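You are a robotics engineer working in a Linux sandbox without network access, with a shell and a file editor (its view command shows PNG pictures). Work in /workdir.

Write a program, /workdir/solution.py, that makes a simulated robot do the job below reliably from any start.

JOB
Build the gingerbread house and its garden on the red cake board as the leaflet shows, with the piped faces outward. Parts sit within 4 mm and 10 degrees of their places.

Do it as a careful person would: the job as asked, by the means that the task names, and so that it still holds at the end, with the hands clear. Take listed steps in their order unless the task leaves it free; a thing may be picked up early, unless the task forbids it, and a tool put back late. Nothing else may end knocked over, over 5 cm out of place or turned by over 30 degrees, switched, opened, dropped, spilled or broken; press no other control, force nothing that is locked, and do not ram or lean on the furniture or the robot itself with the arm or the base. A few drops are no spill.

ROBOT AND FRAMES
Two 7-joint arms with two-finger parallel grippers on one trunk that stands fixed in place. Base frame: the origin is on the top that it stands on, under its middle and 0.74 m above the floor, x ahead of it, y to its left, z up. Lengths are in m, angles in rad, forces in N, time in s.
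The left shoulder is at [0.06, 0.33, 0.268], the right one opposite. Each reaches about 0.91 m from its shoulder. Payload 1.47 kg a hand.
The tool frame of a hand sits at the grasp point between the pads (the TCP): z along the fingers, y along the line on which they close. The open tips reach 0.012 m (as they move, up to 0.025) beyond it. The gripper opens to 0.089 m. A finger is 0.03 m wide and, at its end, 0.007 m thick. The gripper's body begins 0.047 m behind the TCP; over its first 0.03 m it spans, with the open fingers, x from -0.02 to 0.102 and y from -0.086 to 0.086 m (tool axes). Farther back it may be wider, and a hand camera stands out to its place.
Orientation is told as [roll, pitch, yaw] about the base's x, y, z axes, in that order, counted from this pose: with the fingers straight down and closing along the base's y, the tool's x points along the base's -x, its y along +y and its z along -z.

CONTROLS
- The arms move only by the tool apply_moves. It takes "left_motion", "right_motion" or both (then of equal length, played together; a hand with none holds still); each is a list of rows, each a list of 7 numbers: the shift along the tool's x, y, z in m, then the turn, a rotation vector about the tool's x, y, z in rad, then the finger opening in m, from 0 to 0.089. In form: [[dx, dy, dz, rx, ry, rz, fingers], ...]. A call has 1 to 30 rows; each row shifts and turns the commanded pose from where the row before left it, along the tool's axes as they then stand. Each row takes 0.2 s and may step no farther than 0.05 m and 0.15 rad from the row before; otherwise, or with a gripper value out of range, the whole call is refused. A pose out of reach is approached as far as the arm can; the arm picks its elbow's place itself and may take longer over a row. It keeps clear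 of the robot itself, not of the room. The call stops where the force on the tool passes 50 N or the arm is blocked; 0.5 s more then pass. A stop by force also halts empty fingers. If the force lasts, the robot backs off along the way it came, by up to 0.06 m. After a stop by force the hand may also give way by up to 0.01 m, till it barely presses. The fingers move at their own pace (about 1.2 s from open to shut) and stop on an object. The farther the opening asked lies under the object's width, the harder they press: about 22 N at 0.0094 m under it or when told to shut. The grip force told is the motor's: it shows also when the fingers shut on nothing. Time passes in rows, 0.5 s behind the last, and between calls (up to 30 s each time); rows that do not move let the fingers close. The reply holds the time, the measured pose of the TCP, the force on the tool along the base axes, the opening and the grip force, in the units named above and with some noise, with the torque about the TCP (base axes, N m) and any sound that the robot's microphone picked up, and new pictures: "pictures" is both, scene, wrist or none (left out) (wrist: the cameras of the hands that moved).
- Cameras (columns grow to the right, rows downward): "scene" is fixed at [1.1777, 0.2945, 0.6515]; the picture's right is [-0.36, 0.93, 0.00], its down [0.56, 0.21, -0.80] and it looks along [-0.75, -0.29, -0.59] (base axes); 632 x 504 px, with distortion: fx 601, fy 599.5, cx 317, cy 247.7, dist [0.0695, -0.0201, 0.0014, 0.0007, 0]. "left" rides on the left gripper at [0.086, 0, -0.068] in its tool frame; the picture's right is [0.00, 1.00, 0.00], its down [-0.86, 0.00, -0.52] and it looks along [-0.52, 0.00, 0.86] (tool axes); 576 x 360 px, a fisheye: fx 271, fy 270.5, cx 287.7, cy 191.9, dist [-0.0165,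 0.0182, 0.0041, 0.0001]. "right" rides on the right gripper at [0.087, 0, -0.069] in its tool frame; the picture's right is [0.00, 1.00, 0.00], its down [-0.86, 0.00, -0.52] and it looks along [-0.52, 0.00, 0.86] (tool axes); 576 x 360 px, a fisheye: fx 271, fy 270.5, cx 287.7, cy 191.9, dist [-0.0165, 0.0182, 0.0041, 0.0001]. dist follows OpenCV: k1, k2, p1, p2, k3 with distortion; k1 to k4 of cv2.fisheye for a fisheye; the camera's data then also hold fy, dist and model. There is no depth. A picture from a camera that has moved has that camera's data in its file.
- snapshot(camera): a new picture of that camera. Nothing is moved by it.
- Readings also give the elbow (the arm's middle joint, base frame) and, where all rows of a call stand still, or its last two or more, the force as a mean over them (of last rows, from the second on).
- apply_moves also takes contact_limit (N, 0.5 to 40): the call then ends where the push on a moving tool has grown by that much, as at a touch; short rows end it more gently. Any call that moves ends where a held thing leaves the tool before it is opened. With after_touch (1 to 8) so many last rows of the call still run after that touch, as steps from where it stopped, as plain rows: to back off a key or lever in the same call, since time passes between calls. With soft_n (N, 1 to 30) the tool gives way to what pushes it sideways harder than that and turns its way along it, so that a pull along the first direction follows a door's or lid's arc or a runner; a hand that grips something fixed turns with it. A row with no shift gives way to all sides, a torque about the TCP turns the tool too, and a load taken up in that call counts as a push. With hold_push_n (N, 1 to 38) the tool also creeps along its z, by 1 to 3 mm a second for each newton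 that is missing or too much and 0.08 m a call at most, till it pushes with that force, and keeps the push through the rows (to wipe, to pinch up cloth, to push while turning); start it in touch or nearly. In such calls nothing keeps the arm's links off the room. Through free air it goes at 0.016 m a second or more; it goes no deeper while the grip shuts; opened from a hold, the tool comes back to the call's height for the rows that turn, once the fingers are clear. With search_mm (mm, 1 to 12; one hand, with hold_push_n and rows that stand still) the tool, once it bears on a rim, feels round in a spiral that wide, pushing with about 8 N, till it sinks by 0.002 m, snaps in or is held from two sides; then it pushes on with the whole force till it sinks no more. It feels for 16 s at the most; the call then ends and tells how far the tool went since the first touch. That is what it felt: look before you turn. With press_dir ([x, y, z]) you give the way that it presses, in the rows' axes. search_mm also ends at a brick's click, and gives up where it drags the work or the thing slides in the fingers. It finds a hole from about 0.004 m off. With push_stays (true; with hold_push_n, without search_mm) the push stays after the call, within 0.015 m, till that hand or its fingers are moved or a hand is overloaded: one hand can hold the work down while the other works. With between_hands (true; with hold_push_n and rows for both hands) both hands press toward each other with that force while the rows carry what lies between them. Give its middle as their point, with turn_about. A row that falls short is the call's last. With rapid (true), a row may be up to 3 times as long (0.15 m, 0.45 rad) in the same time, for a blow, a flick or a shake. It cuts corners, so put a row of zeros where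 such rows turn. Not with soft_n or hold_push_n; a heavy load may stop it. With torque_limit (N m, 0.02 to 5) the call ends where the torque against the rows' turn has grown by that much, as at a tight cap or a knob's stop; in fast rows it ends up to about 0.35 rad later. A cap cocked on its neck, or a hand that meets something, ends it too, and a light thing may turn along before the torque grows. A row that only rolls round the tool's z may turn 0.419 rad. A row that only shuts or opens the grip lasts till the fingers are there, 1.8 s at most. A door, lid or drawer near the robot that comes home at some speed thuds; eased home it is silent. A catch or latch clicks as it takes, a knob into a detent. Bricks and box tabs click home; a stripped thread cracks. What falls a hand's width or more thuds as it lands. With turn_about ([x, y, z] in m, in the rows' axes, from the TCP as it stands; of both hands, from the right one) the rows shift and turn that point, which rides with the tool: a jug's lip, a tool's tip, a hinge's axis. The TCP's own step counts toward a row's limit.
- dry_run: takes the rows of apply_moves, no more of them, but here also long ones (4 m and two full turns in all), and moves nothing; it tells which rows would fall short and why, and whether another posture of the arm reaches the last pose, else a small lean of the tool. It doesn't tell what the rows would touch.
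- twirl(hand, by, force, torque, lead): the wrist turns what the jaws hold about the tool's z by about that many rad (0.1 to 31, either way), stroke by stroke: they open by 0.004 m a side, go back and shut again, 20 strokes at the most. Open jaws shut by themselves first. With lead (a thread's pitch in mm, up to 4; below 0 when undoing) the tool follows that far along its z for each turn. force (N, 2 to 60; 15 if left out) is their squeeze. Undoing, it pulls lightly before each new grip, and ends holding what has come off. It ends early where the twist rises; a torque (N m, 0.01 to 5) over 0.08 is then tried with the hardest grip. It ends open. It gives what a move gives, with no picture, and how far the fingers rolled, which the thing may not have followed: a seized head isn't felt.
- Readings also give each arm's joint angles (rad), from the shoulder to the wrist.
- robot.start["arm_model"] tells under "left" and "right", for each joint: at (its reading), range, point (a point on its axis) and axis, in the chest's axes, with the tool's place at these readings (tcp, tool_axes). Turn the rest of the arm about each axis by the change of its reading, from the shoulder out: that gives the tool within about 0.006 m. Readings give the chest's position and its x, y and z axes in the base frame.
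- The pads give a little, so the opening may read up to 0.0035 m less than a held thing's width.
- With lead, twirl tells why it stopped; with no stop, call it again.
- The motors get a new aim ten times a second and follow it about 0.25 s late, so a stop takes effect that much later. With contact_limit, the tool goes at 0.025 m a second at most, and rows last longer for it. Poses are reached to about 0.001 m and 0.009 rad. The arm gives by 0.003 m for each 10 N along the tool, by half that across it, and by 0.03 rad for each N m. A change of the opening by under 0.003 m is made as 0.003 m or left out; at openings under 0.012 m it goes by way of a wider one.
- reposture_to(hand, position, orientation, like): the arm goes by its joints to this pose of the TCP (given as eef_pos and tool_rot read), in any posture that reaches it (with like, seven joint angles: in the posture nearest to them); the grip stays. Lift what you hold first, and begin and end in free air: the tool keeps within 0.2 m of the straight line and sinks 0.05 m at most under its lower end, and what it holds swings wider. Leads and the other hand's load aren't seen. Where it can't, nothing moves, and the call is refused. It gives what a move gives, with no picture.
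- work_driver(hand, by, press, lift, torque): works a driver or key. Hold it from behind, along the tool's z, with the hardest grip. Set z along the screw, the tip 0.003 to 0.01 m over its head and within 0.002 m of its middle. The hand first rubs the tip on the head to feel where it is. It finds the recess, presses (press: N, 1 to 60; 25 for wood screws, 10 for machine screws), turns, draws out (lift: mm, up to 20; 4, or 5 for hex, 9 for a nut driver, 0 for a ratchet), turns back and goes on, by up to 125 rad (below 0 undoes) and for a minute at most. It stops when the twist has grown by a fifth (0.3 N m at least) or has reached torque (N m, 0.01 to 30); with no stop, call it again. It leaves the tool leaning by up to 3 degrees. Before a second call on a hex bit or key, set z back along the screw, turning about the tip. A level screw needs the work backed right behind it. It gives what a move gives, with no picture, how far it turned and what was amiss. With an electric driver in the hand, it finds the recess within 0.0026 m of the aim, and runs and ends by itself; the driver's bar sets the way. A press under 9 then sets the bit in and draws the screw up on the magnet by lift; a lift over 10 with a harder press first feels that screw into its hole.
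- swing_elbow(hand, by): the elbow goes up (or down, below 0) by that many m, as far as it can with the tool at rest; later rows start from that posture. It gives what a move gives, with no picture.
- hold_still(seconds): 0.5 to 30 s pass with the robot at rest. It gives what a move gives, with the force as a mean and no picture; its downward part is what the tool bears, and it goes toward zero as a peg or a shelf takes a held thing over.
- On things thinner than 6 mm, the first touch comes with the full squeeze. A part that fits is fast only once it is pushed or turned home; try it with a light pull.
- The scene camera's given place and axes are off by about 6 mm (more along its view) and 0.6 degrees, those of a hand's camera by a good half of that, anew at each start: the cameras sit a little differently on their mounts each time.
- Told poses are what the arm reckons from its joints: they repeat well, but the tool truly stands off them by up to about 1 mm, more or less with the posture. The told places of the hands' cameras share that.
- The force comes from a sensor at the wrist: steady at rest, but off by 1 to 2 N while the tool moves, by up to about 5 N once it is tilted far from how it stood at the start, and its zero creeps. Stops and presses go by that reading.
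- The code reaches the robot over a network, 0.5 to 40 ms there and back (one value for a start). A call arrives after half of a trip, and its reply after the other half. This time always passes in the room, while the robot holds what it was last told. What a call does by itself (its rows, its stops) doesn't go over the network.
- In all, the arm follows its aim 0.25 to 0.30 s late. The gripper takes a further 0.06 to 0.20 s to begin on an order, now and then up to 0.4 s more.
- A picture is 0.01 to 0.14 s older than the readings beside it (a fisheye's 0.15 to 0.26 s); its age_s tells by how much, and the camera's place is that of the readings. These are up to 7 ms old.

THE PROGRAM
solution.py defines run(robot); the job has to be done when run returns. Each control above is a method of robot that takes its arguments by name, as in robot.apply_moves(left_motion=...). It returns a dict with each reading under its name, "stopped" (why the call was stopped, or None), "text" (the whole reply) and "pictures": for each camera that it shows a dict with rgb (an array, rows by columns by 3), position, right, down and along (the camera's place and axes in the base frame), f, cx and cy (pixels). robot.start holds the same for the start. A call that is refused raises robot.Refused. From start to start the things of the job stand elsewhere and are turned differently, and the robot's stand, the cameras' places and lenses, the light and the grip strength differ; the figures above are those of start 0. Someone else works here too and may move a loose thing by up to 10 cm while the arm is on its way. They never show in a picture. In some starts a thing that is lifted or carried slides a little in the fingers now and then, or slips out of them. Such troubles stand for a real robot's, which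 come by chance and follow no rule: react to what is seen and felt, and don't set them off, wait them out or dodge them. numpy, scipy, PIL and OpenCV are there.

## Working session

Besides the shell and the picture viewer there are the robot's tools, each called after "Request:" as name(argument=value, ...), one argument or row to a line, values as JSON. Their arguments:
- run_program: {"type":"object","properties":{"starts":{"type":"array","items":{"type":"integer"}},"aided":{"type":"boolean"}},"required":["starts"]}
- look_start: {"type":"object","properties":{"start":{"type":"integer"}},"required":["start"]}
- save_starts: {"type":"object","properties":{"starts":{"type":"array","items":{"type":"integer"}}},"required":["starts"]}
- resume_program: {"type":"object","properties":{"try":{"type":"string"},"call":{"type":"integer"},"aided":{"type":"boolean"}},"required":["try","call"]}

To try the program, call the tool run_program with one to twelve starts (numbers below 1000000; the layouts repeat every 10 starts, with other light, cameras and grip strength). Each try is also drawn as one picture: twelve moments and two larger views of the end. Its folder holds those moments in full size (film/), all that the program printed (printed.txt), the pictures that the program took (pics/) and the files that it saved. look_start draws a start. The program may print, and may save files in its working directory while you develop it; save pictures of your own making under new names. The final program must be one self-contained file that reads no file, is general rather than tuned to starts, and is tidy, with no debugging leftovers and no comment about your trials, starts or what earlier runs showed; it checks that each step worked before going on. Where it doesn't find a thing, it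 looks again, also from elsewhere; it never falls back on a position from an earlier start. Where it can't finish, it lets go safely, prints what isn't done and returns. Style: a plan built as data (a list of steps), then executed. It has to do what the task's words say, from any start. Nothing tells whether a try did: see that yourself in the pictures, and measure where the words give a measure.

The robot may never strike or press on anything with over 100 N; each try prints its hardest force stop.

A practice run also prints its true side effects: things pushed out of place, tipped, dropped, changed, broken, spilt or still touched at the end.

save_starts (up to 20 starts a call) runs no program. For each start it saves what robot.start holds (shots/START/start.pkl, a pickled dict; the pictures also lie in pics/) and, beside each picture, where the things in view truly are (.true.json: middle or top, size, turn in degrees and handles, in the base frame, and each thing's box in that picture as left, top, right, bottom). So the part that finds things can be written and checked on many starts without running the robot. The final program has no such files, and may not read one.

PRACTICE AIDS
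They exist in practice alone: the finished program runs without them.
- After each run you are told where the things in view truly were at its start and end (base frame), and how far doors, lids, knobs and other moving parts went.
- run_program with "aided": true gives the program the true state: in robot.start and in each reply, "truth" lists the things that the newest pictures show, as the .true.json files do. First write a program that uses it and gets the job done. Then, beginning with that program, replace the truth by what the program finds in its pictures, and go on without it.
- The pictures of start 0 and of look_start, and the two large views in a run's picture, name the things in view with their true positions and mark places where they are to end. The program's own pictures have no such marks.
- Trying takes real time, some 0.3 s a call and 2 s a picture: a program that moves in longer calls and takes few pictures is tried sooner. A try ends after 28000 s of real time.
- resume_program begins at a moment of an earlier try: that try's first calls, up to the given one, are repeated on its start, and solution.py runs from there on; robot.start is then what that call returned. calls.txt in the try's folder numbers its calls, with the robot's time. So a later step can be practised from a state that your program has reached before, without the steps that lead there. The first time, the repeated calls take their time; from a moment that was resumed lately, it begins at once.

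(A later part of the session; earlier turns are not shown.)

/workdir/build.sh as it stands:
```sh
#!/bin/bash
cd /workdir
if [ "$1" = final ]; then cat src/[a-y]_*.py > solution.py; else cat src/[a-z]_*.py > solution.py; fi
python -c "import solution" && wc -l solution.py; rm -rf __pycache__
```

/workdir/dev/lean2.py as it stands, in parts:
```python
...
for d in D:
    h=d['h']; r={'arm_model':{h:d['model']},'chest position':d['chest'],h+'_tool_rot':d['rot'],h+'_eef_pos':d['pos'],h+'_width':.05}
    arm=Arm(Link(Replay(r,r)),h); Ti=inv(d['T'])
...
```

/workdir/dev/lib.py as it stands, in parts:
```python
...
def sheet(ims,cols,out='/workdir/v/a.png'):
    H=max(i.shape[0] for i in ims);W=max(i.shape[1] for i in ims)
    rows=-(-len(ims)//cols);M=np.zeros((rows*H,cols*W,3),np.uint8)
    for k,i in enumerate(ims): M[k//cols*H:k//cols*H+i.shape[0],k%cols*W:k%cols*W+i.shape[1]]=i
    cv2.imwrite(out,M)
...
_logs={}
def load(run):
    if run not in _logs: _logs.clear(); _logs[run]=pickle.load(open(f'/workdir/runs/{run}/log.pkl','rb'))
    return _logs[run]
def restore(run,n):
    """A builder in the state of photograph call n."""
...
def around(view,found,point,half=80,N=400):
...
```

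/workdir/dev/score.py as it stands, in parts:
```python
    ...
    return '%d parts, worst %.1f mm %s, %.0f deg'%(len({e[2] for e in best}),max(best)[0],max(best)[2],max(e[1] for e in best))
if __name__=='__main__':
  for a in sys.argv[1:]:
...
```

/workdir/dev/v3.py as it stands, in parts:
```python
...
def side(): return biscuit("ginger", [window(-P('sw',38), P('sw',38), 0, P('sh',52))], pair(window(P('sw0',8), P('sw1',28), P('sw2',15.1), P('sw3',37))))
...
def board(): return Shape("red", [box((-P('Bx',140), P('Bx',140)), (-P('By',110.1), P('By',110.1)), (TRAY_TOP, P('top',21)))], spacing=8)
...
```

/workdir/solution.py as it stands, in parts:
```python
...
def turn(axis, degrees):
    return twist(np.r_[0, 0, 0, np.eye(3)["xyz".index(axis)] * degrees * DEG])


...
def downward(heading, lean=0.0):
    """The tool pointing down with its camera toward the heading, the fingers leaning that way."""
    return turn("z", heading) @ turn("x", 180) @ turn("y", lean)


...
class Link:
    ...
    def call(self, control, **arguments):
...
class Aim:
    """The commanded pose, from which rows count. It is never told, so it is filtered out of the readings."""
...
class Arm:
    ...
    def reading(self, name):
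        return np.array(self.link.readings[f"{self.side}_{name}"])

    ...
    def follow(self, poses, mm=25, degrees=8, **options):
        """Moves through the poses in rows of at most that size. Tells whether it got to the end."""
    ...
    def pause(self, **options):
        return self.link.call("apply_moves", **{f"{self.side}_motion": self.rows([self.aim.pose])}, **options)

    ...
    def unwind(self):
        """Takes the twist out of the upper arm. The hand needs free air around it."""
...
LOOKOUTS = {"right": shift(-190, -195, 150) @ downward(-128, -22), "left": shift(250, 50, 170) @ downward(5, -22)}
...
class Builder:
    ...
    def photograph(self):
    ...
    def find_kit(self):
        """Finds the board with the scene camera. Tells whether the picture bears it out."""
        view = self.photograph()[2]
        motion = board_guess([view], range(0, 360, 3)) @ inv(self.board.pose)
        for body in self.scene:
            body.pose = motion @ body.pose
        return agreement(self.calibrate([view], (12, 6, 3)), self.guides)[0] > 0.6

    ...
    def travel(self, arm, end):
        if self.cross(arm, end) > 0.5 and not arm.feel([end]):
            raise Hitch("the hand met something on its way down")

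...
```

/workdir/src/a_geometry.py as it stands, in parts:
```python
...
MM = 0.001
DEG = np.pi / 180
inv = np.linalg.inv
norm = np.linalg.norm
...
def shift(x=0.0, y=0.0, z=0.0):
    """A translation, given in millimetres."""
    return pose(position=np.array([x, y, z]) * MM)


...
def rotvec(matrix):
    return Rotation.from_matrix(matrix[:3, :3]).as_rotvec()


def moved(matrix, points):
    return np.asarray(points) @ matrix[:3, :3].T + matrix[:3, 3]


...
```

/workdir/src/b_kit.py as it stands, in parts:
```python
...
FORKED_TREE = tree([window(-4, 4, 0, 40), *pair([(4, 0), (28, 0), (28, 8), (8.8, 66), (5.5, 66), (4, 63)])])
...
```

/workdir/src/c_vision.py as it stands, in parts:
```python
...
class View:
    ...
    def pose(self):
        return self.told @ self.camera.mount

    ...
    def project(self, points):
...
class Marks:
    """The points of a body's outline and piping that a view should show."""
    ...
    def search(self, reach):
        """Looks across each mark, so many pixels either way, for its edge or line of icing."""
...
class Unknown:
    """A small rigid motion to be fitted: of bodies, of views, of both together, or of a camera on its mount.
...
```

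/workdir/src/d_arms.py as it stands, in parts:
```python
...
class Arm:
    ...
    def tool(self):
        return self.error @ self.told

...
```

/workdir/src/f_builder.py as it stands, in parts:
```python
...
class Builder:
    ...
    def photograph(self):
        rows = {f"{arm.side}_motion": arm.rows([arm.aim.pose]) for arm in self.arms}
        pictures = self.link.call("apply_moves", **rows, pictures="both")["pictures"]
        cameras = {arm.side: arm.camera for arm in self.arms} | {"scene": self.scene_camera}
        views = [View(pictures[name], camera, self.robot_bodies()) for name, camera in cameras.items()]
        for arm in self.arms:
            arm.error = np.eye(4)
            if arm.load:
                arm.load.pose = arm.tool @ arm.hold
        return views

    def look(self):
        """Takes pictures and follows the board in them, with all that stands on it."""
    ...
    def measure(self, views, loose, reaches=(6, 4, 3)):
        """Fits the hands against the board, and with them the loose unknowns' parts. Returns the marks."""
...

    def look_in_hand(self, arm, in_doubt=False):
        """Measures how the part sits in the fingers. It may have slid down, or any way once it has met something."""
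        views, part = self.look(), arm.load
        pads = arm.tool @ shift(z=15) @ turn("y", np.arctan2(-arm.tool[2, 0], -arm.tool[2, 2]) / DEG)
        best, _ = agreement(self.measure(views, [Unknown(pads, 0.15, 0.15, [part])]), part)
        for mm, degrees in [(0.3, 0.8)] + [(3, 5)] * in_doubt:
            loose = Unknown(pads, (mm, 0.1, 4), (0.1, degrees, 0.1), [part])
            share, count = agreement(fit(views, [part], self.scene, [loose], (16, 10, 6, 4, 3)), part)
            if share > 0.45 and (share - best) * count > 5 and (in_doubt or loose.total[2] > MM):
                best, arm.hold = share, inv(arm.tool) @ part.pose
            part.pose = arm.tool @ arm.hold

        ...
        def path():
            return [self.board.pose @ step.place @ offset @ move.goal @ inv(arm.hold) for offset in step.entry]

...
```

View /workdir/v/a.png

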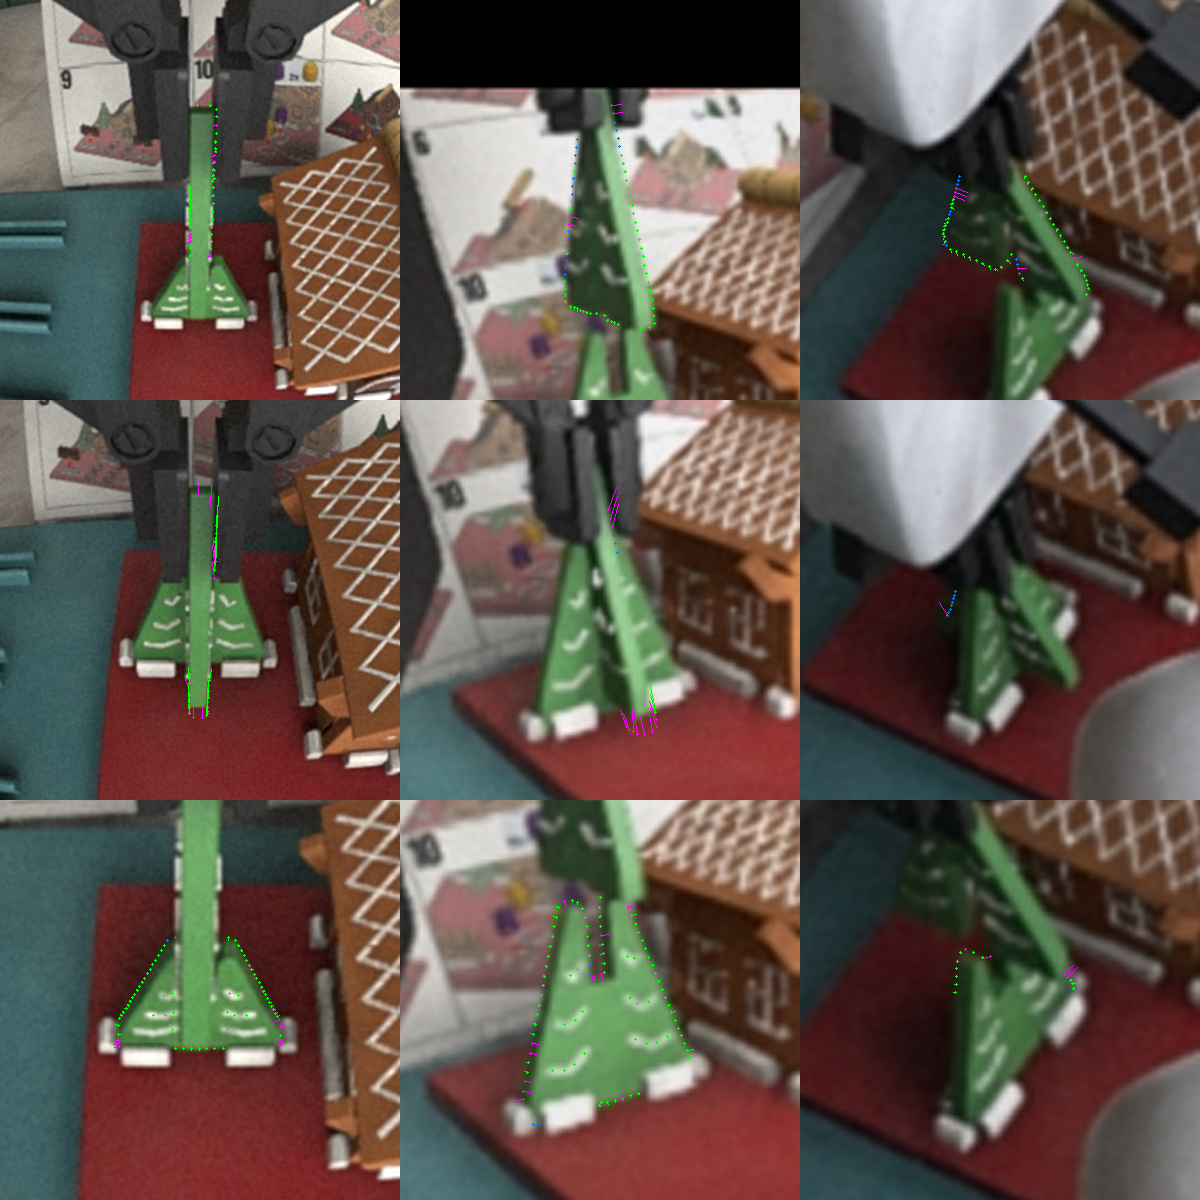

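```bash
cd /workdir/dev; cat > tr.py <<'E'
from lib import *
run=sys.argv[1]; a,b=map(int,sys.argv[2:4]); key=sys.argv[4]
s,log=load(run)
for n in range(a,b+1):
    c,ar,r=log[n-1]
    if 'state' not in ar: continue
    th=r['truth']; bd=[t for t in th if 'board' in t['name']][0]
    B=pose(position=(*bd['centre'][:2],0))@pose(ar['state']['board'][:3,:3]); Bi=inv(B)
    bb=restore(run,n); E=inv(bb.board.pose)
    out=[]
    for t in th:
        if key in t['name']:
            p=moved(Bi,t['centre'])/MM
            if p[0]<0: out.append('%s %s y%.1f t%.1f'%(t['name'][:4],p.round(1),t['yaw']-rotvec(B)[2]/DEG,t['tilt']))
    print(n,ar['state']['by'][-2][:10],' '.join(out),[ (moved(E,x.tool[:3,3])/MM).round(1) for x in bb.arms if x.load or ar['state']['by'][-2]=='look_at'][:1])
print(th[9])
E
python3 tr.py 028_start70 291 415 tree
```

```text
291 look_at fork [-99.2  43.3  55. ] y-0.7 t0.0 poin [-295.1  -89.3   52. ] y0.3 t0.0 [array([-295. ,  -86.6,  133.8])]
327 look_in_ha fork [-99.4  42.9  55. ] y-0.4 t0.0 poin [-100.8   40.   135. ] y-90.4 t1.0 [array([-99.9,  42.2, 185.3])]
331 look_in_ha fork [-99.3  43.2  55. ] y0.4 t0.0 poin [-100.    42.5   72. ] y-90.6 t2.0 [array([-99.9,  43.5, 114.2])]
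333 look_in_ha fork [-99.3  43.1  55. ] y0.4 t0.0 poin [-100.    42.4  143. ] y-90.6 t1.0 [array([-99.9,  43.3, 185.8])]
338 look_in_ha fork [-100.    42.5   55. ] y0.4 t0.0 poin [-99.3  41.8  70. ] y-89.6 t2.0 [array([-99.3,  42.7, 113.1])]
340 look_in_ha fork [-99.3  43.1  55. ] y-0.6 t0.0 poin [-99.3  41.7 133. ] y-89.6 t1.0 [array([-99.3,  43.5, 175.6])]
345 look_in_ha fork [-100.    42.5   55. ] y-0.6 t1.0 poin [-99.3  41.8  70. ] y-90.6 t3.0 [array([-99.4,  42.5, 113.1])]
347 look_in_ha fork [-100.    42.4   55. ] y0.4 t0.0 poin [-100.    42.4  134. ] y-90.6 t1.0 [array([-100. ,   43.8,  176.4])]
350 look_in_ha fork [-98.6  42.5  55. ] y-0.6 t1.0 poin [-99.3  41.8  70. ] y-90.6 t2.0 [array([-99.1,  43. , 113.3])]
368 find fork [-99.3  43.1  55. ] y0.4 t0.0 poin [-300.6  -89.8   52. ] y0.4 t0.0 []
374 find fork [-99.2  43.4  55. ] y0.3 t0.0 poin [-300.8  -89.2   52. ] y0.3 t0.0 []
378 look_at fork [-99.4  42.9  55. ] y0.5 t0.0 poin [-300.4  -90.6   52. ] y0.5 t0.0 [array([-300.9,  -88.4,  131.9])]
398 approach fork [-99.4  42.9  55. ] y0.5 t0.0 poin [-101.5   39.3  162. ] y-90.5 t0.0 [array([-100.9,   42.5,  211.3])]
403 look_in_ha fork [-99.3  43.1  55. ] y0.4 t0.0 poin [-101.4   39.5  136. ] y-90.6 t0.0 [array([-100.7,   42.4,  185.9])]
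407 look_in_ha fork [-99.9  42.6  55. ] y0.3 t0.0 poin [-99.9  42.6  79. ] y-89.7 t2.0 [array([-99.2,  44. , 114. ])]
410 approach fork [-100.    42.5   55. ] y0.3 t0.0 poin [-100.7   41.8  160. ] y-90.7 t1.0 [array([-100.3,   43.5,  194.9])]
412 look_in_ha fork [-100.    42.5   55. ] y0.4 t0.0 poin [-100.7   40.3  137. ] y-90.6 t1.0 [array([-100.1,   43.1,  171.3])]
415 look_in_ha fork [-100.    42.5   55. ] y0.4 t1.0 poin [-100.    41.1   78. ] y-89.6 t2.0 [array([-100.1,   42.9,  112.9])]
{'name': 'gingerbread fence', 'centre': [0.378, -0.11, 0.026], 'size': [0.06, 0.007, 0.031], 'yaw': 45.0, 'tilt': 0, 'foot_top_z': [0.01, 0.041]}
```

```bash
cd /workdir/dev; rm waf2.pkl; cat > pt.py <<'E'
from lib import *
import lib
if not os.path.exists('pt.pkl'):
    D=[]
    for r in sorted(glob.glob('/workdir/runs/02[1-58]*/log.pkl')):
        run=r.split('/')[-2]; start,log=load(run); last=None
        start={k:v for k,v in start.items() if k!='pictures'}
        for n,(c,a,rep) in enumerate(log):
            st=a.get('state')
            if not st: continue
            if 'look_at' in st['by']: last=n
            if 'look_in_hand' in st['by'] and (10 in st['loads'] or 16 in st['loads']) and last is not None:
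                nx=log[n+1][2]; h='left' if st['loads'][0] else 'right'
                D.append((run,n+1,start,log[n],log[last],nx['stopped'] and nx[h+'_eef_pos'][2])); last=None
    pickle.dump(D,open('pt.pkl','wb'))
D=pickle.load(open('pt.pkl','rb'))
def case(d):
    run,n,start,e,_,touch=d
    lib._logs.clear(); lib._logs[run]=(start,[e]); b=restore(run,1); arm=[a for a in b.arms if a.load][0]; part=arm.load
    th=e[2]['truth']
    near=lambda key:min((np.array(t['centre']) for t in th if key in t['name']),key=lambda c:norm((c-part.centre)[:2]))
    fork=min((p for p in b.parts if p.shape is FORKED_TREE),key=lambda p:norm(p.centre-part.centre))
    return b,arm,part,fork,near('pointed'),near('forked')
if __name__=='__main__':
  for d in D:
    b,arm,part,fork,tp,tf=case(d); b.look_in_hand(arm); R=b.board.pose[:3,:3]
    print(d[0][:3]+d[0][9:],d[1],arm.side[0],'L' if b.parts.index(part)==10 else 'R','err',((tp-part.centre)@R/MM).round(1),'fork',((tf-fork.centre)@R/MM).round(1)[:2],'rel',((tp-tf-part.centre+fork.centre)@R/MM).round(1)[:2],d[5] if d[5] and d[5]>.118 else '')
E
python3 pt.py | sed 's/  */ /g' | sort -k4,4 -s
```

```text
02135 294 l L err [ 0.2 -0.9 -0.5] fork [0.7 0.6] rel [-0.5 -1.5] 
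02146 300 l L err [ 0. -0.4 -0.5] fork [0.8 0.3] rel [-0.8 -0.7] 
02234 304 l L err [ 0.1 -0.5 -0.3] fork [-0.8 0.3] rel [ 0.9 -0.8] 
02236 317 l L err [ 0.7 -0.3 -0.1] fork [1. 0.9] rel [-0.2 -1.2] 
02237 303 l L err [-0.4 0.1 -0.4] fork [-0.4 0.2] rel [-0. -0.1] 
02240 315 l L err [-0. 1. -0.7] fork [0.5 0.8] rel [-0.6 0.2] 
02244 319 l L err [ 0.9 -0.3 -0.9] fork [0.8 0.7] rel [ 0.1 -0.9] 
02247 301 l L err [-0.1 -0. -0.7] fork [-0.9 0.7] rel [ 0.8 -0.8] 
02337 306 l L err [-0. 0.1 0.3] fork [-1.2 0.8] rel [ 1.2 -0.7] 
02341 330 l L err [ 0.4 -0.4 0.1] fork [0.5 1.3] rel [-0.1 -1.6] 
02342 294 l L err [-0.1 0.2 -0.1] fork [ 0.6 -0.6] rel [-0.7 0.8] 
02345 295 l L err [-0. 0.4 -0.6] fork [-0.2 1.5] rel [ 0.1 -1. ] 
02349 288 l L err [-0.9 -0.6 -0.5] fork [-1. 0.7] rel [ 0.1 -1.3] 
02448 291 l L err [-0.8 -0.9 0.4] fork [-1.1 -0.8] rel [ 0.3 -0.1] 
02450 302 l L err [-0.3 0.2 -0.1] fork [0.1 0.9] rel [-0.4 -0.7] 
02451 293 l L err [ 0.6 -0.1 -0. ] fork [ 0.5 -0.2] rel [0.2 0.2] 
02453 354 l L err [ 0.2 0.3 -0.4] fork [0. 1.1] rel [ 0.2 -0.8] 
02454 302 l L err [-0.2 -1. -0.1] fork [0.4 0.2] rel [-0.6 -1.2] 
02456 315 l L err [ 0.3 0.6 -0. ] fork [0.5 1. ] rel [-0.2 -0.4] 
02457 317 l L err [ 0.9 -0.2 -0.6] fork [ 1.4 -0.2] rel [-0.5 -0. ] 
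02459 288 l L err [-0.2 0.3 -0.4] fork [-1.4 0.8] rel [ 1.2 -0.5] 
02560 297 l L err [-1.1 0.7 -0.6] fork [-0.5 1.2] rel [-0.6 -0.6] 
02562 307 l L err [ 0. -1. -0.2] fork [ 0.7 -0.3] rel [-0.7 -0.7] 
02563 293 l L err [ 1. -0.5 -0.2] fork [0.9 1.2] rel [ 0.2 -1.8] 
02566 301 l L err [-0.2 0.1 -0.6] fork [-0.3 -0. ] rel [0.1 0.1] 
02567 308 l L err [ 0.3 0.3 -0.2] fork [1. 0.6] rel [-0.8 -0.3] 
02860 318 l L err [-0. 0.9 0. ] fork [-0.7 0.4] rel [0.7 0.4] 
02861 315 l L err [ 0.1 -0.1 0.1] fork [1. 0.7] rel [-0.8 -0.8] 
02864 366 l L err [-0.2 -0.3 0.3] fork [-0.1 -0.1] rel [-0.2 -0.2] 
02865 369 l L err [ 0.4 -0.3 -0. ] fork [1.3 0.4] rel [-0.9 -0.7] 
02870 327 l L err [-0.1 -1.5 -0.2] fork [0.6 1. ] rel [-0.6 -2.5] 0.1458
02870 403 l L err [-0.1 -1.8 0. ] fork [0.9 1.3] rel [-1. -3.1] 0.1408
02870 498 l L err [-0. -2.4 1.2] fork [0.7 1.2] rel [-0.8 -3.6] 0.1525
02870 605 l L err [-0.2 -2. 0.7] fork [0.7 1.3] rel [-0.9 -3.3] 0.1428
02874 455 l L err [ 0.2 0.5 -0.3] fork [0.4 0.4] rel [-0.2 0.1] 
02875 369 l L err [ 0.4 -0.6 -1.2] fork [ 0.2 -0.2] rel [ 0.2 -0.3] 
02878 355 l L err [-0.3 -0. -0.2] fork [0.2 0.3] rel [-0.5 -0.3] 
02135 332 l R err [-0.1 -0.6 -1.3] fork [0.4 0.1] rel [-0.5 -0.7] 
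02146 330 l R err [ 0.2 0.3 -1. ] fork [-0.1 0. ] rel [0.3 0.3] 
02234 335 l R err [ 0.1 0.9 -0.2] fork [-0.2 0.1] rel [0.3 0.8] 
02236 351 l R err [ 0.6 -1.3 -0.1] fork [0.4 0.3] rel [ 0.2 -1.6] 
02237 345 l R err [ 0. -0.3 -0. ] fork [-0.2 1.1] rel [ 0.2 -1.4] 
02240 345 l R err [-0.5 -0.2 -0.7] fork [-0.4 0.8] rel [-0.1 -1. ] 
02244 361 l R err [ 0.8 -0.6 0.7] fork [ 1.7 -0. ] rel [-1. -0.6] 
02247 335 l R err [-0.1 -0.3 -0.2] fork [-1.3 0.7] rel [ 1.1 -0.9] 
02337 344 l R err [-0.7 -0.6 -0.2] fork [-1.1 0.3] rel [ 0.4 -0.9] 
02341 368 l R err [-0.7 1.3 -0.2] fork [-0.4 1. ] rel [-0.2 0.3] 
02342 329 l R err [0.1 0.1 0.3] fork [-0.5 0.2] rel [ 0.5 -0.2] 
02345 324 l R err [-0.4 1.4 0.5] fork [-0.7 1.2] rel [0.4 0.1] 
02349 333 l R err [-0.9 0.3 -0.2] fork [-0.6 1. ] rel [-0.3 -0.7] 
02448 324 l R err [-0.3 -1.4 0.2] fork [-0.2 -1. ] rel [-0.1 -0.4] 
02450 337 l R err [-0.8 -0.2 -0.4] fork [-0.4 0.9] rel [-0.4 -1.2] 
02451 323 l R err [ 0.4 -1.2 -0.4] fork [ 0.8 -0.4] rel [-0.4 -0.8] 
02453 386 l R err [-0. 0.8 -0.4] fork [-0.6 0.8] rel [ 0.6 -0.1] 
02454 332 l R err [-0.1 -0.1 -0.3] fork [-0.3 -0.1] rel [0.2 0.1] 
02456 345 l R err [-0. -0.3 -0.3] fork [0.2 1.3] rel [-0.2 -1.6] 
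02457 354 l R err [ 0.5 -0. -0.3] fork [0.1 0.3] rel [ 0.4 -0.3] 
02459 329 l R err [-0.4 -1.6 0.4] fork [-0.8 1.1] rel [ 0.4 -2.7] 
02560 327 l R err [-0.8 -0.7 -0.7] fork [-1.7 0.5] rel [ 0.9 -1.3] 
02562 336 l R err [ 0.1 0.7 -0.8] fork [-0.9 -0.5] rel [1. 1.2] 
02563 324 l R err [ 0.4 -0.5 0.1] fork [0.3 0.8] rel [ 0.1 -1.3] 
02566 331 l R err [0.1 0.8 0.6] fork [-0.4 0.8] rel [0.6 0. ] 
02567 346 l R err [-0.2 0.1 -0.4] fork [-0.3 1.1] rel [ 0. -0.9] 
02860 348 l R err [-0.8 0.7 -0.1] fork [-1.1 0.5] rel [0.2 0.2] 
02861 345 l R err [ 0.1 -0.7 0.3] fork [-0.3 0.1] rel [ 0.4 -0.9] 
02864 396 l R err [-0.1 -0.8 -0.5] fork [-1.8 0.5] rel [ 1.7 -1.2] 
02865 403 l R err [-0.3 0.1 0.4] fork [-0. 0.6] rel [-0.3 -0.5] 
02874 485 l R err [-0.3 -0.4 0.1] fork [0.4 0.6] rel [-0.6 -1. ] 
02875 402 l R err [-0.1 -1. -0.7] fork [ 0.2 -1.5] rel [-0.3 0.5] 
02878 386 l R err [-0.2 -0.5 -0.2] fork [-0.7 0.1] rel [ 0.5 -0.5] 
```

```bash
cd /workdir/dev; cat > pt2.py <<'E'
from pt import *
from multiprocessing import Pool
V={'base':((.15,.15,.15),(.15,.15,.15),0,0),'a':((.5,.15,.3),(.15,1.5,.15),0,0),'b':((.5,.15,.3),(.15,1.5,.15),.5,.7),'c':((1,.15,1),(.15,3,.15),.5,.7),'d':((.15,.15,.15),(.15,1,.15),.3,.15)}
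def one(i):
    out={}
    for k,(mm,dg,fm,fd) in V.items():
        b,arm,part,fork,tp,tf=case(D[i]); R=b.board.pose[:3,:3]; views=b.look()
        pads=arm.tool@shift(z=15); U=[Unknown(pads,mm,dg,[part])]+[Unknown(fork.pose,(fm,fm,0),(fd,0,.3),[fork])]*(fm>0)
        b.measure(views,U); out[k]=((tp-tf-part.centre+fork.centre)@R/MM)[:2]
    return out
with Pool(2) as p: O=p.map(one,range(len(D)))
bad=np.array([d[0]=='028_start70' for d in D]); L=np.array([10 in d[3][1]['state']['loads'] for d in D])
for k in V:
    E=np.array([o[k] for o in O])
    for nm,s in(('L',L&~bad),('R',~L)): print(k,nm,'mean',E[s].mean(0),'sd',E[s].std(0),'y range',E[s,1].min().round(1),E[s,1].max().round(1))
    print('   70:',E[bad,1])
E
nproc; time python3 pt2.py
```

```text
2
base L mean [-0.1  -0.56] sd [0.56 0.58] y range -1.8 0.8
base R mean [ 0.17 -0.59] sd [0.55 0.78] y range -2.7 1.2
   70: [-2.51 -3.08 -3.63 -3.3 ]
a L mean [-0.11 -0.47] sd [0.56 0.53] y range -1.4 0.7
a R mean [ 0.16 -0.41] sd [0.56 0.51] y range -1.8 0.5
   70: [-2.62 -2.57 -3.09 -3.16]
b L mean [-0.05 -0.03] sd [0.41 0.52] y range -1.1 1.0
b R mean [0.05 0.01] sd [0.44 0.42] y range -0.9 0.9
   70: [-1.18 -1.24 -1.62 -1.82]
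c L mean [-0.05 -0.15] sd [0.42 0.54] y range -1.4 1.0
c R mean [ 0.06 -0.02] sd [0.44 0.36] y range -0.7 0.8
   70: [-1.31 -1.18 -1.51 -1.92]
d L mean [-0.05 -0.14] sd [0.43 0.54] y range -1.3 0.8
d R mean [ 0.08 -0.14] sd [0.45 0.54] y range -1.5 1.0
   70: [-1.45 -1.71 -2.21 -2.25]
real	2m6.283s
user	3m59.973s
sys	0m0.921s
```

```bash
cd /workdir/dev; cat > ov.py <<'E'
from lib import *
ims=[]
for arg in sys.argv[1:]:
    run,n,k=arg.split(':'); b=restore(run,int(n)); part=b.parts[int(k)]; views=b.look(); b.measure(views,[])
    for v in views:
        m=Marks(v,part,[part]); 
        if len(m.lines): m.search(4); m.found=v.project(m.points); m.strength*=0
        ims.append(around(v,[m] if len(m.lines) else [],moved(part.pose,(0,0,.03)),50,500))
sheet(ims,3)
E
python3 ov.py 028_start70:378:10 028_start70:398:10 028_start70:403:10; grep SURVEY ../runs/028_start70/log.txt
```

```text
[ 29   67.2] SURVEY [457.7  94.4  -0.   -0.    0.   44.5] [array([ 2.4, -3.4,  5. ,  0.1, -0.2, -0.2]), array([-0.4,  0.7,  6.6, -0.1, -0.1, -0.2]), array([-6.8,  8. , -0.7,  0.6,  0.5,  0.2])]
```

View /workdir/v/a.png

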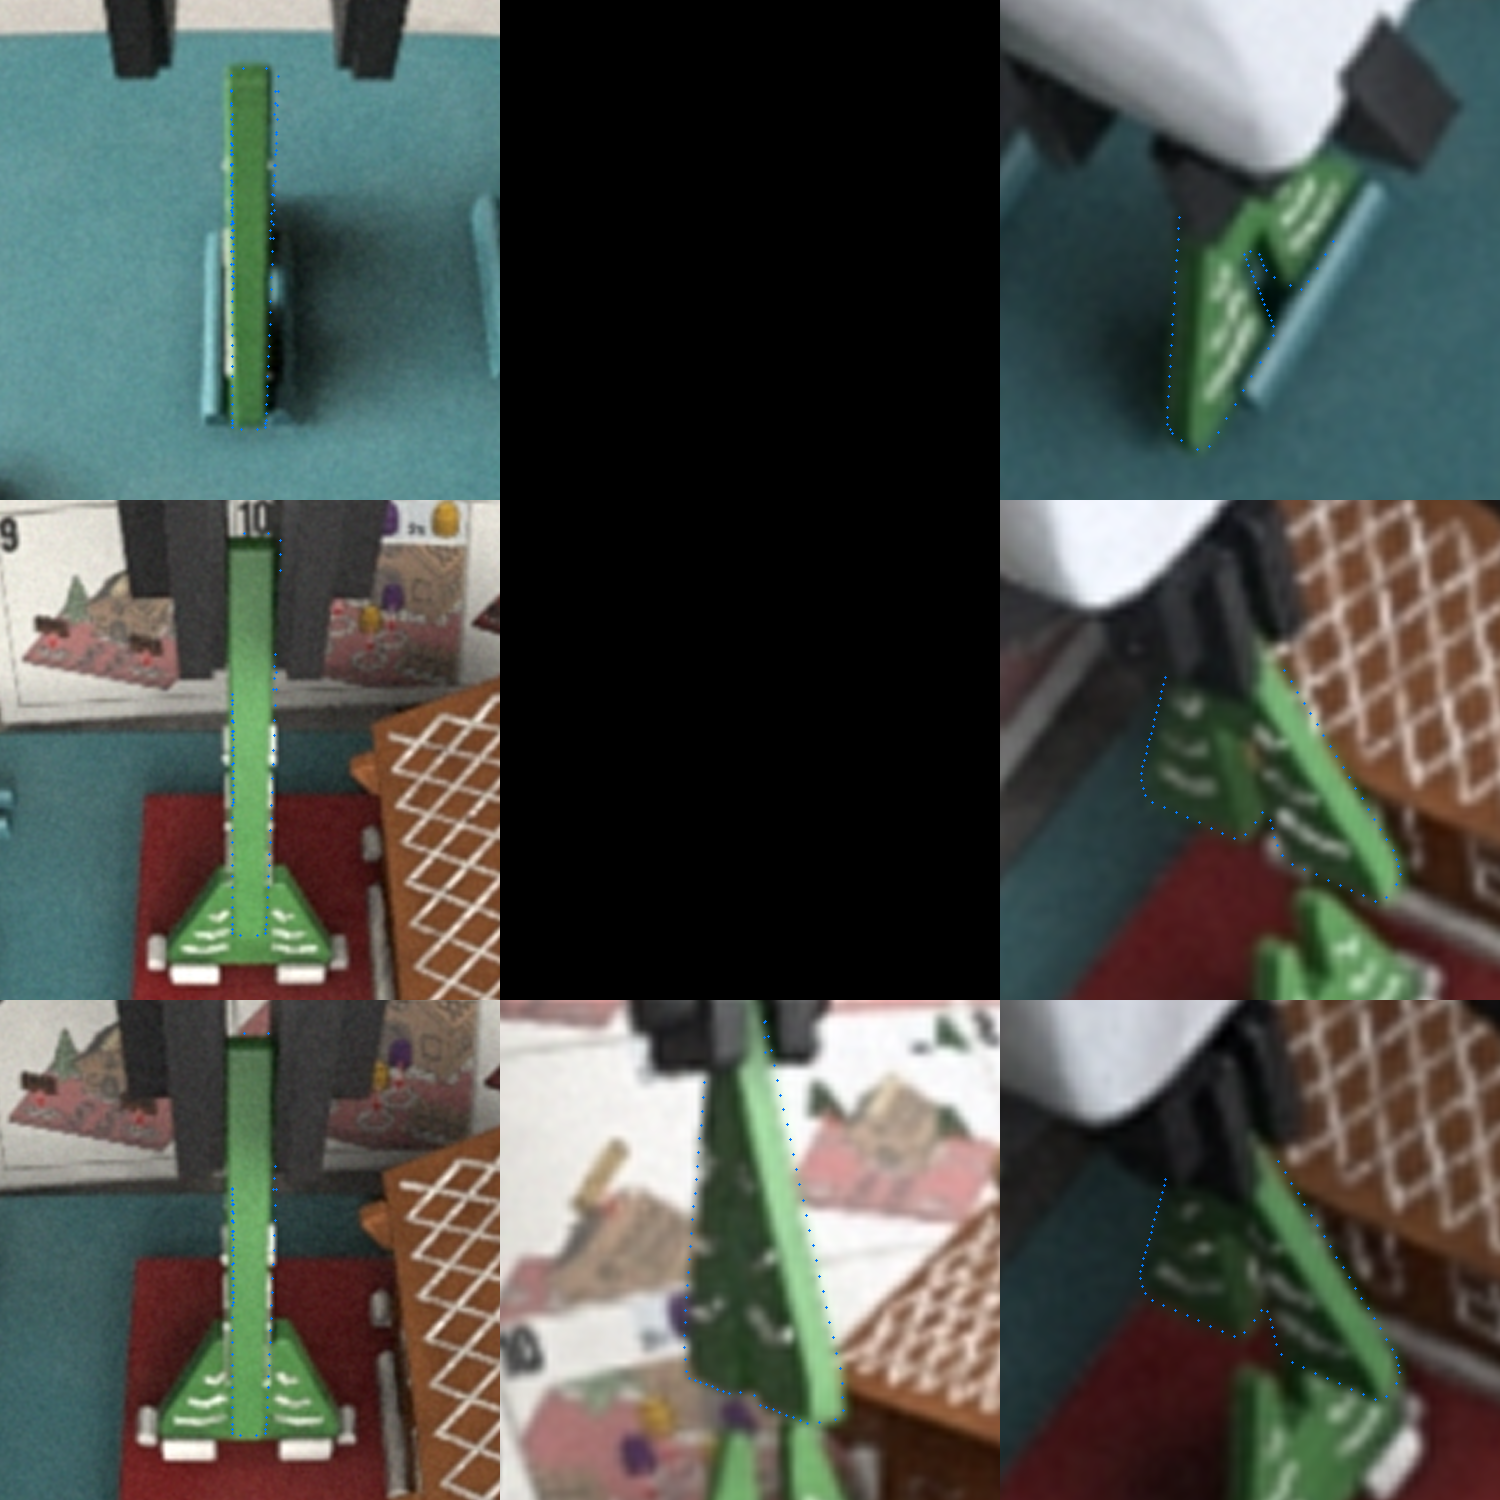

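```bash
cd /workdir; Q=1 ./lr 028_start65 1 6 | cut -c1-150;  Q=1 ./lr 028_start74 2 4 | cut -c1-150; Q=1 ./lr 028_start65 480 516 | cut -c1-170; ./lg 028_start74 "STEP wafer" "STEP left forked" | grep -v "w 2[34]\.. 0\.[0-3]" | cut -c1-100 | sed 's/\[[^]]*\] F/F/' | awk '/ r 1 F/{printf "%s/%s ",$(NF-1),$NF; next}{print}'
```

```text
1 fit [-0. -0. -0.] | white:0.97/783 door:0.58/45
2 l 30 [244.1 53.4 299.8] q [0.4 0.5 -0.5 1.3 0.5 1.8 0.6] F [0.3 0.1 0.9] w 88.7 0.0 
3 l 1 [249.7 50.1 300.4] q [0.3 0.5 -0.5 1.2 0.5 1.8 0.7] F [0.1 0. 0.6] w 88.7 0.0 
4 repos l 0 [249.4 49.8 300.7] q [-0.1 0.4 0.2 1.3 0.2 1.7 0.9] F [0.4 -0.1 0.4] w 88.7 0.0 {'the left upper arm leant on something, up to 4 N': ''}
5 r 30 [-169.3 -230.9 269.] q [-0.6 -0.2 0.6 2.1 0.5 1.2 0.6] F [0.1 -0.4 0.1] w 88.7 0.0 
6 r 6 [-190.1 -194.7 279.8] q [-0.6 -0.4 0.6 2.2 0.6 1.3 1.3] F [0.1 0.1 -0.4] w 88.7 0.1 
2 l 30 [244.1 55.2 301.7] q [0.3 0.5 -0.6 1.2 0.5 1.8 0.6] F [0.2 -0.4 0.5] w 88.8 0.1 
3 l 1 [249.5 50.4 300.3] q [0.3 0.6 -0.6 1.1 0.5 1.8 0.7] F [-0. -0.3 0.5] w 88.8 0.0 
4 repos l 0 [249.5 50.2 300.1] q [-0.2 0.5 0.2 1.1 0.2 1.8 0.9] F [-0. -0.3 0.4] w 88.8 0.1 {'the left upper arm leant on something, up to 4 N': ''}
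480 r 1 [186. -153.2 45.1] q [0.6 0.9 0. 1.4 0.3 0.3 -0.4] F [-0.3 -0.2 0.1] w 16.5 0.1 
481 r 1 [186. -153.2 45.] q [0.6 0.9 0. 1.4 0.3 0.3 -0.4] F [-0.1 -0. -0.] w 31.2 0.1 
482 r 1 [186. -153.2 44.9] q [0.6 0.9 0. 1.4 0.3 0.3 -0.4] F [-0.1 0.1 0.1] w 16.5 0.1 
483 r 1 [186. -153.2 44.9] q [0.6 0.9 0. 1.4 0.3 0.3 -0.4] F [-0.4 -0.3 0.1] w 16.5 0.0 
484 r 1 [186. -153.2 44.9] q [0.6 0.9 0. 1.4 0.3 0.3 -0.4] F [-0.5 0.1 -0.1] w 31.2 0.0 
485 r 1 [185.8 -153. 44.7] q [0.6 0.9 0. 1.4 0.3 0.3 -0.4] F [-0.2 -0.1 -0.2] w 16.5 0.1 
486 r 1 [185.8 -153. 44.7] q [0.6 0.9 0. 1.4 0.3 0.3 -0.4] F [-0.3 0.1 0.] w 16.5 0.0 
487 r 1 [185.8 -153. 44.7] q [0.6 0.9 0. 1.4 0.3 0.3 -0.4] F [-0.3 -0.2 -0.2] w 16.5 0.0 
488 r 1 [185.8 -153. 44.7] q [0.6 0.9 0. 1.4 0.3 0.3 -0.4] F [-0.2 0.1 -0.2] w 16.5 0.0 
489 r 1 [185.8 -153. 44.7] q [0.6 0.9 0. 1.4 0.3 0.3 -0.4] F [-0.4 -0.2 0.1] w 16.5 0.2 
490 r 1 [185.8 -153. 44.7] q [0.6 0.9 0. 1.4 0.3 0.3 -0.4] F [-0.1 -0.1 0.2] w 16.5 0.1 
491 r 1 [185.8 -153. 44.7] q [0.6 0.9 0. 1.4 0.3 0.3 -0.4] F [-0.4 0.1 0.] w 16.5 0.1 
492 r 1 [185.8 -153. 44.7] q [0.6 0.9 0. 1.4 0.3 0.3 -0.4] F [-0.4 -0. -0.1] w 16.5 0.1 
493 r 1 [185.8 -153. 44.7] q [0.6 0.9 0. 1.4 0.3 0.3 -0.4] F [-0.1 -0. 0.2] w 16.5 0.1 
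494 r 1 [185.8 -153. 44.7] q [0.6 0.9 0. 1.4 0.3 0.3 -0.4] F [-0.4 -0. -0.] w 16.5 0.1 
494 HITCH in pick the fingers did not close on the part
495 r 1 [185.8 -153. 44.6] q [0.6 0.9 0. 1.4 0.3 0.3 -0.4] F [-0.1 -0. -0.] w 24.5 0.1 
496 r 1 [185.7 -153. 44.6] q [0.6 0.9 0. 1.4 0.3 0.3 -0.4] F [-0.4 -0.1 0.2] w 24.5 0.0 
497 r 7 [165.5 -152.4 79.1] q [0.6 0.8 0. 1.6 0.3 0.3 -0.4] F [-0.3 0.3 -0.2] w 24.5 0.0 
498 r 19 [-190.2 -192.7 149.9] q [0.4 -0.1 -0.3 2.5 0.5 0.8 1.3] F [-0.2 -0.1 0.4] w 88.5 0.0 
499 l 1 [250.2 50.2 169.6] q [0.1 0.5 -0.1 1.6 0.3 1.4 0.7] F [-0.7 0.9 0.1] w 88.7 0.0 
500 l 1 [250.2 50.2 169.6] q [0.1 0.5 -0.1 1.6 0.3 1.4 0.7] F [-0.7 0.9 0.1] w 88.7 0.0 
501 l 7 [266. 51.2 206.2] q [0.1 0.5 -0.2 1.4 0.3 1.5 0.7] F [-0.6 0.8 0.] w 88.7 0.0 
502 l 3 [249.6 49.9 169.9] q [0.1 0.5 -0.1 1.6 0.3 1.4 0.7] F [-0.4 0.8 0.7] w 88.7 0.0 
502 STEP back right drop
503 locate 0.7 s 0.8921568627450981 [218.4 -166.9 9.5 -0.9 -0.2 -31.3]
504 l 11 [219.4 -166.1 125.6] q [0.3 0.6 0. 1.5 -0. 0.6 -0.] F [-0.8 0.5 -0.5] w 88.7 0.0 
505 locate 0.0 s 0.8958333333333334 [217.5 -166.7 9. -1.6 0.2 -31.7]
505 FOUND purple drop [217.5 -166.7 9. -1.6 0.2 -31.7]
506 move left [0. 4.5 35.1 110.4 -110.4 29.6] [0. 0. 0. -0. -0. -135.]
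507 l 9 [227.7 -149.6 80.2] q [-0.2 0.9 0.6 1.5 0.2 0.7 -1.4] F [-0.9 0.5 0.1] w 33.5 0.2 {'the left upper arm leant on something, up to 6 N': ''}
508 swing l 0 [228.2 -149.6 79.5] q [-0.1 0.8 0.4 1.5 0.4 0.7 -1.5] F [-0.9 0.5 0.3] w 33.5 0.1 
509 l 3 c3 [227.9 -149.7 68.3] q [-0.1 0.8 0.4 1.5 0.4 0.7 -1.5] F [-0.8 0.7 0.4] w 33.5 0.0 
510 BOARD [-1.04 -0.04 0. -0. -0. 4.02] (np.float64(0.8995157384987893), 826)
510 fit [0.3 0.7 -0. -0. -0. -0.] | white:0.96/247,0.92/400,0.96/173 purpl:0.96/28,0.85/33,1.00/15
511 l 7 c3 [220.7 -162.9 44.5] q [-0. 0.9 0.4 1.4 0.4 0.7 -1.5] F [-0.7 0.6 0.3] w 33.5 0.0 
512 l 1 [220.9 -162.9 44.6] q [-0. 0.9 0.4 1.4 0.4 0.7 -1.5] F [-0.6 0.5 0.4] w 19.2 10.0 
513 l 1 [220.9 -162.9 44.6] q [-0. 0.9 0.4 1.4 0.4 0.7 -1.5] F [-0.7 0.6 0.3] w 19.2 10.5 
514 l 3 [220.7 -162.7 58.5] q [-0. 0.9 0.4 1.4 0.4 0.7 -1.5] F [-0.8 0.6 0.] w 19.2 10.0 
515 l 20 [29.6 -52.1 143.3] q [0.1 0.7 0.6 1.4 -0.1 1.6 -2.5] F [-0.6 1. 0.5] w 19.2 10.5 
[176 381.0] STEP wafer roll on the ridge
[177 381.0] move right [ 0. 0. 30.5 180. 0. 0. ] [0. 0. 0. 0. 0. 0.]
[178 388.2] r 19 F [ 0.4 -0.3 -0.6] w 31.8 0.2 
[179 389.0] r 1 c3 F [ 0.2 -0.5 -0.5] w 31.8 0.1 
[180 389.8] fit 0.3 s [-0.1 0.2 -0.5] [ 0.6 -0.3 0.7] [ 0.2 0.1 -0.1] [ 0.3 0.1 -0.1 -0.1 0. 0.1] | 
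[181 392.4] r 7 c3 F [ 0.4 -0.2 -0.4] w 31.8 0.0 
18.9/0.0 18.9/0.0 18.1/0.1 18.1/0.3 17.0/0.9 17.0/0.6 17.0/1.0 17.8/0.4 17.8/0.4 17.8/0.4 17.8/0.2 17.8/0.2 17.0/0.4 17.0/0.8 17.0/0.2 17.0/0.1 17.8/0.1 17.8/0.8 17.8/0.4 17.8/0.5 17.0/1.2 16.6/0.4 17.0/0.2 17.0/0.5 17.0/0.1 17.0/0.6 17.8/0.5 17.8/0.3 17.8/0.6 17.8/0.1 17.8/0.2 17.8/0.1 17.8/0.2 17.8/0.2 17.0/0.8 17.0/0.2 17.0/0.3 17.0/0.4 17.0/0.7 17.0/0.5 17.8/0.0 17.0/0.7 17.8/0.6 17.8/0.1 [288 489.8] HITCH in pick the fingers did not close on the part
32.6/0.1 32.6/0.0 [291 493.8] r 7 F [-0.4 0.1 -0.7] w 32.6 0.0 
[292 499.3] r 19 F [-0.1 -0.4 -0.3] w 88.4 0.0 
[293 500.1] l 1 F [0.4 0.1 0.1] w 88.8 0.0 
[294 500.9] l 1 F [ 0.6 -0.1 0.2] w 88.8 0.0 
[295 502.9] l 7 F [ 0.1 -0.6 0. ] w 88.8 0.1 
[296 504.1] l 3 F [ 0.4 -0.4 0.2] w 88.8 0.0 
[296 504.1] STEP wafer roll on the ridge
[297 504.9] locate 0.1 s 0.9814814814814815 [ -1.4 -164.8 9.5 -0.1 0. -0.1]
[298 508.5] l 13 F [0.4 0.9 0.1] w 88.8 0.1 
[299 509.3] locate 0.0 s 1.0 [ -1.5 -164.8 9.3 -0.7 0.2 0. ]
FOUND wafer roll [ -1.5 -164.8 9.3 -0.7 0.2 0. ]
[300 512.8] l 13 F [ 0.1 -0.2 -0.4] w 88.8 0.1 
[301 512.8] move right [ 0. 0. 30.5 180. 0. 0. ] [0. 0. 0. 0. 0. 0.]
[302 517.5] r 19 F [-0.3 0. -0.8] w 31.4 0.1 
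[303 518.3] r 1 c3 F [ 0.1 -0.1 -0.5] w 31.4 0.1 
[304 519.1] fit 0.3 s [-0.2 0.2 -0.5] [ 0.6 -0.2 0.6] [ 0.1 0. -0. ] [ 0.1 -0. 0.1 -0. 0. -0. ] | wh
[305 521.6] r 7 c3 F [-0.4 -0.3 -0.5] w 31.4 0.0 
19.6/0.1 19.6/0.0 18.5/0.0 18.5/0.0 17.8/0.1 17.8/0.0 18.1/0.1 18.1/0.4 17.0/0.6 17.0/0.8 17.0/0.4 17.0/1.2 [330 545.0] r 3 F [-0.2 0.1 -0.9] w 17.0 0.9 
[331 549.9] r 19 F [-0.4 -0.3 -0.8] w 17.0 0.6 
[333 552.5] r 5 c3 F [-0.3 -0. -1. ] w 17.0 0.4 
[334 553.3] fit 0.5 s [-0.4 0.1 -0.5] [ 0.6 -0.6 0.7] [-0. 0.1 0.1] [ 0. 0.1 0. -0. 0. -0. ] | white
[334 553.3] wide [ 0. 0. 0. -0. 0.1 -0. ] 0.78/91
[335 556.0] r 6 c4 F [-0.2 -0.2 -0.9] w 17.0 0.5 
[336 556.7] fit 0.5 s [-0.5 0. -0.5] [ 0.4 -0.4 0.9] [-0.1 0.1 0.1] [ 0. 0. -0. -0. -0. 0.] | white:
[336 556.7] wide [ 0. 0. -0.3 -0. 0.1 0. ] 0.73/48
[336 556.7] wide [ 0.2 0. -0.3 -0. 0.1 0. ] 0.71/48
[340 569.1] r 30 F [-0.3 -0.1 -0.6] w 88.8 0.0 
88.8/0.1 [342 570.7] fit 0.5 s [-0.1 -0.4 -0.3] [ 0.1 -0.5 0.6] [-0.3 -0.3 -0.1] [ 0.1 -0.1 -0.1 -0. -0. 0. ]
[342 570.7] fit 0.8 s [-0.3 -0. -0.2] [-0. -0.3 -0. ] [0. 0. 0.] [-0.1 -0.3 -0.2 -0.6 -0.2 0.1] | wh
[342 570.7] INSPECT gab:0.84/111/0.5/1 gab:0.72/88/1.1/4 sid:1.00/7/1.1/2 sid:0.83/83/0.6/1 doo:0.75
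[342 570.7] PLACED wafer roll on the ridge
[342 570.7] STEP left forked tree
```

```bash
cd /workdir; ./build.sh; cat >> solution.py <<'E'

def _run(robot):
    b = Builder(robot); _S['b'] = b; b.find_kit(); arm = b.arms[0]
    b.travel(arm, b.board.pose @ shift(z=130) @ LOOKOUTS['left'])
    q0 = arm.reading('joint angles')
    def rep(like):
        r = b.link.call("reposture_to", hand='left', position=arm.reading("eef_pos").tolist(), orientation=arm.reading("tool_rot").tolist(), like=list(like)); arm.aim = Aim(arm.told)
    for k in range(5):
        arm.unwind(); arm.pause(); rep(q0); arm.pause()
    arm.unwind()
    b.travel(b.arms[1], b.board.pose @ shift(-200, 20, 330) @ downward(-140, -60))
    b.travel(arm, b.board.pose @ shift(200, -90, 120) @ downward(-60))
    arm.follow([arm.tool @ turn('z', 97)]); arm.pause()
    for k in range(4):
        b.photograph()
        b.link.call('swing_elbow', hand='left', by=-0.008); arm.aim = Aim(arm.told); arm.pause(); arm.pause()
E
```

```text
1502 solution.py
```

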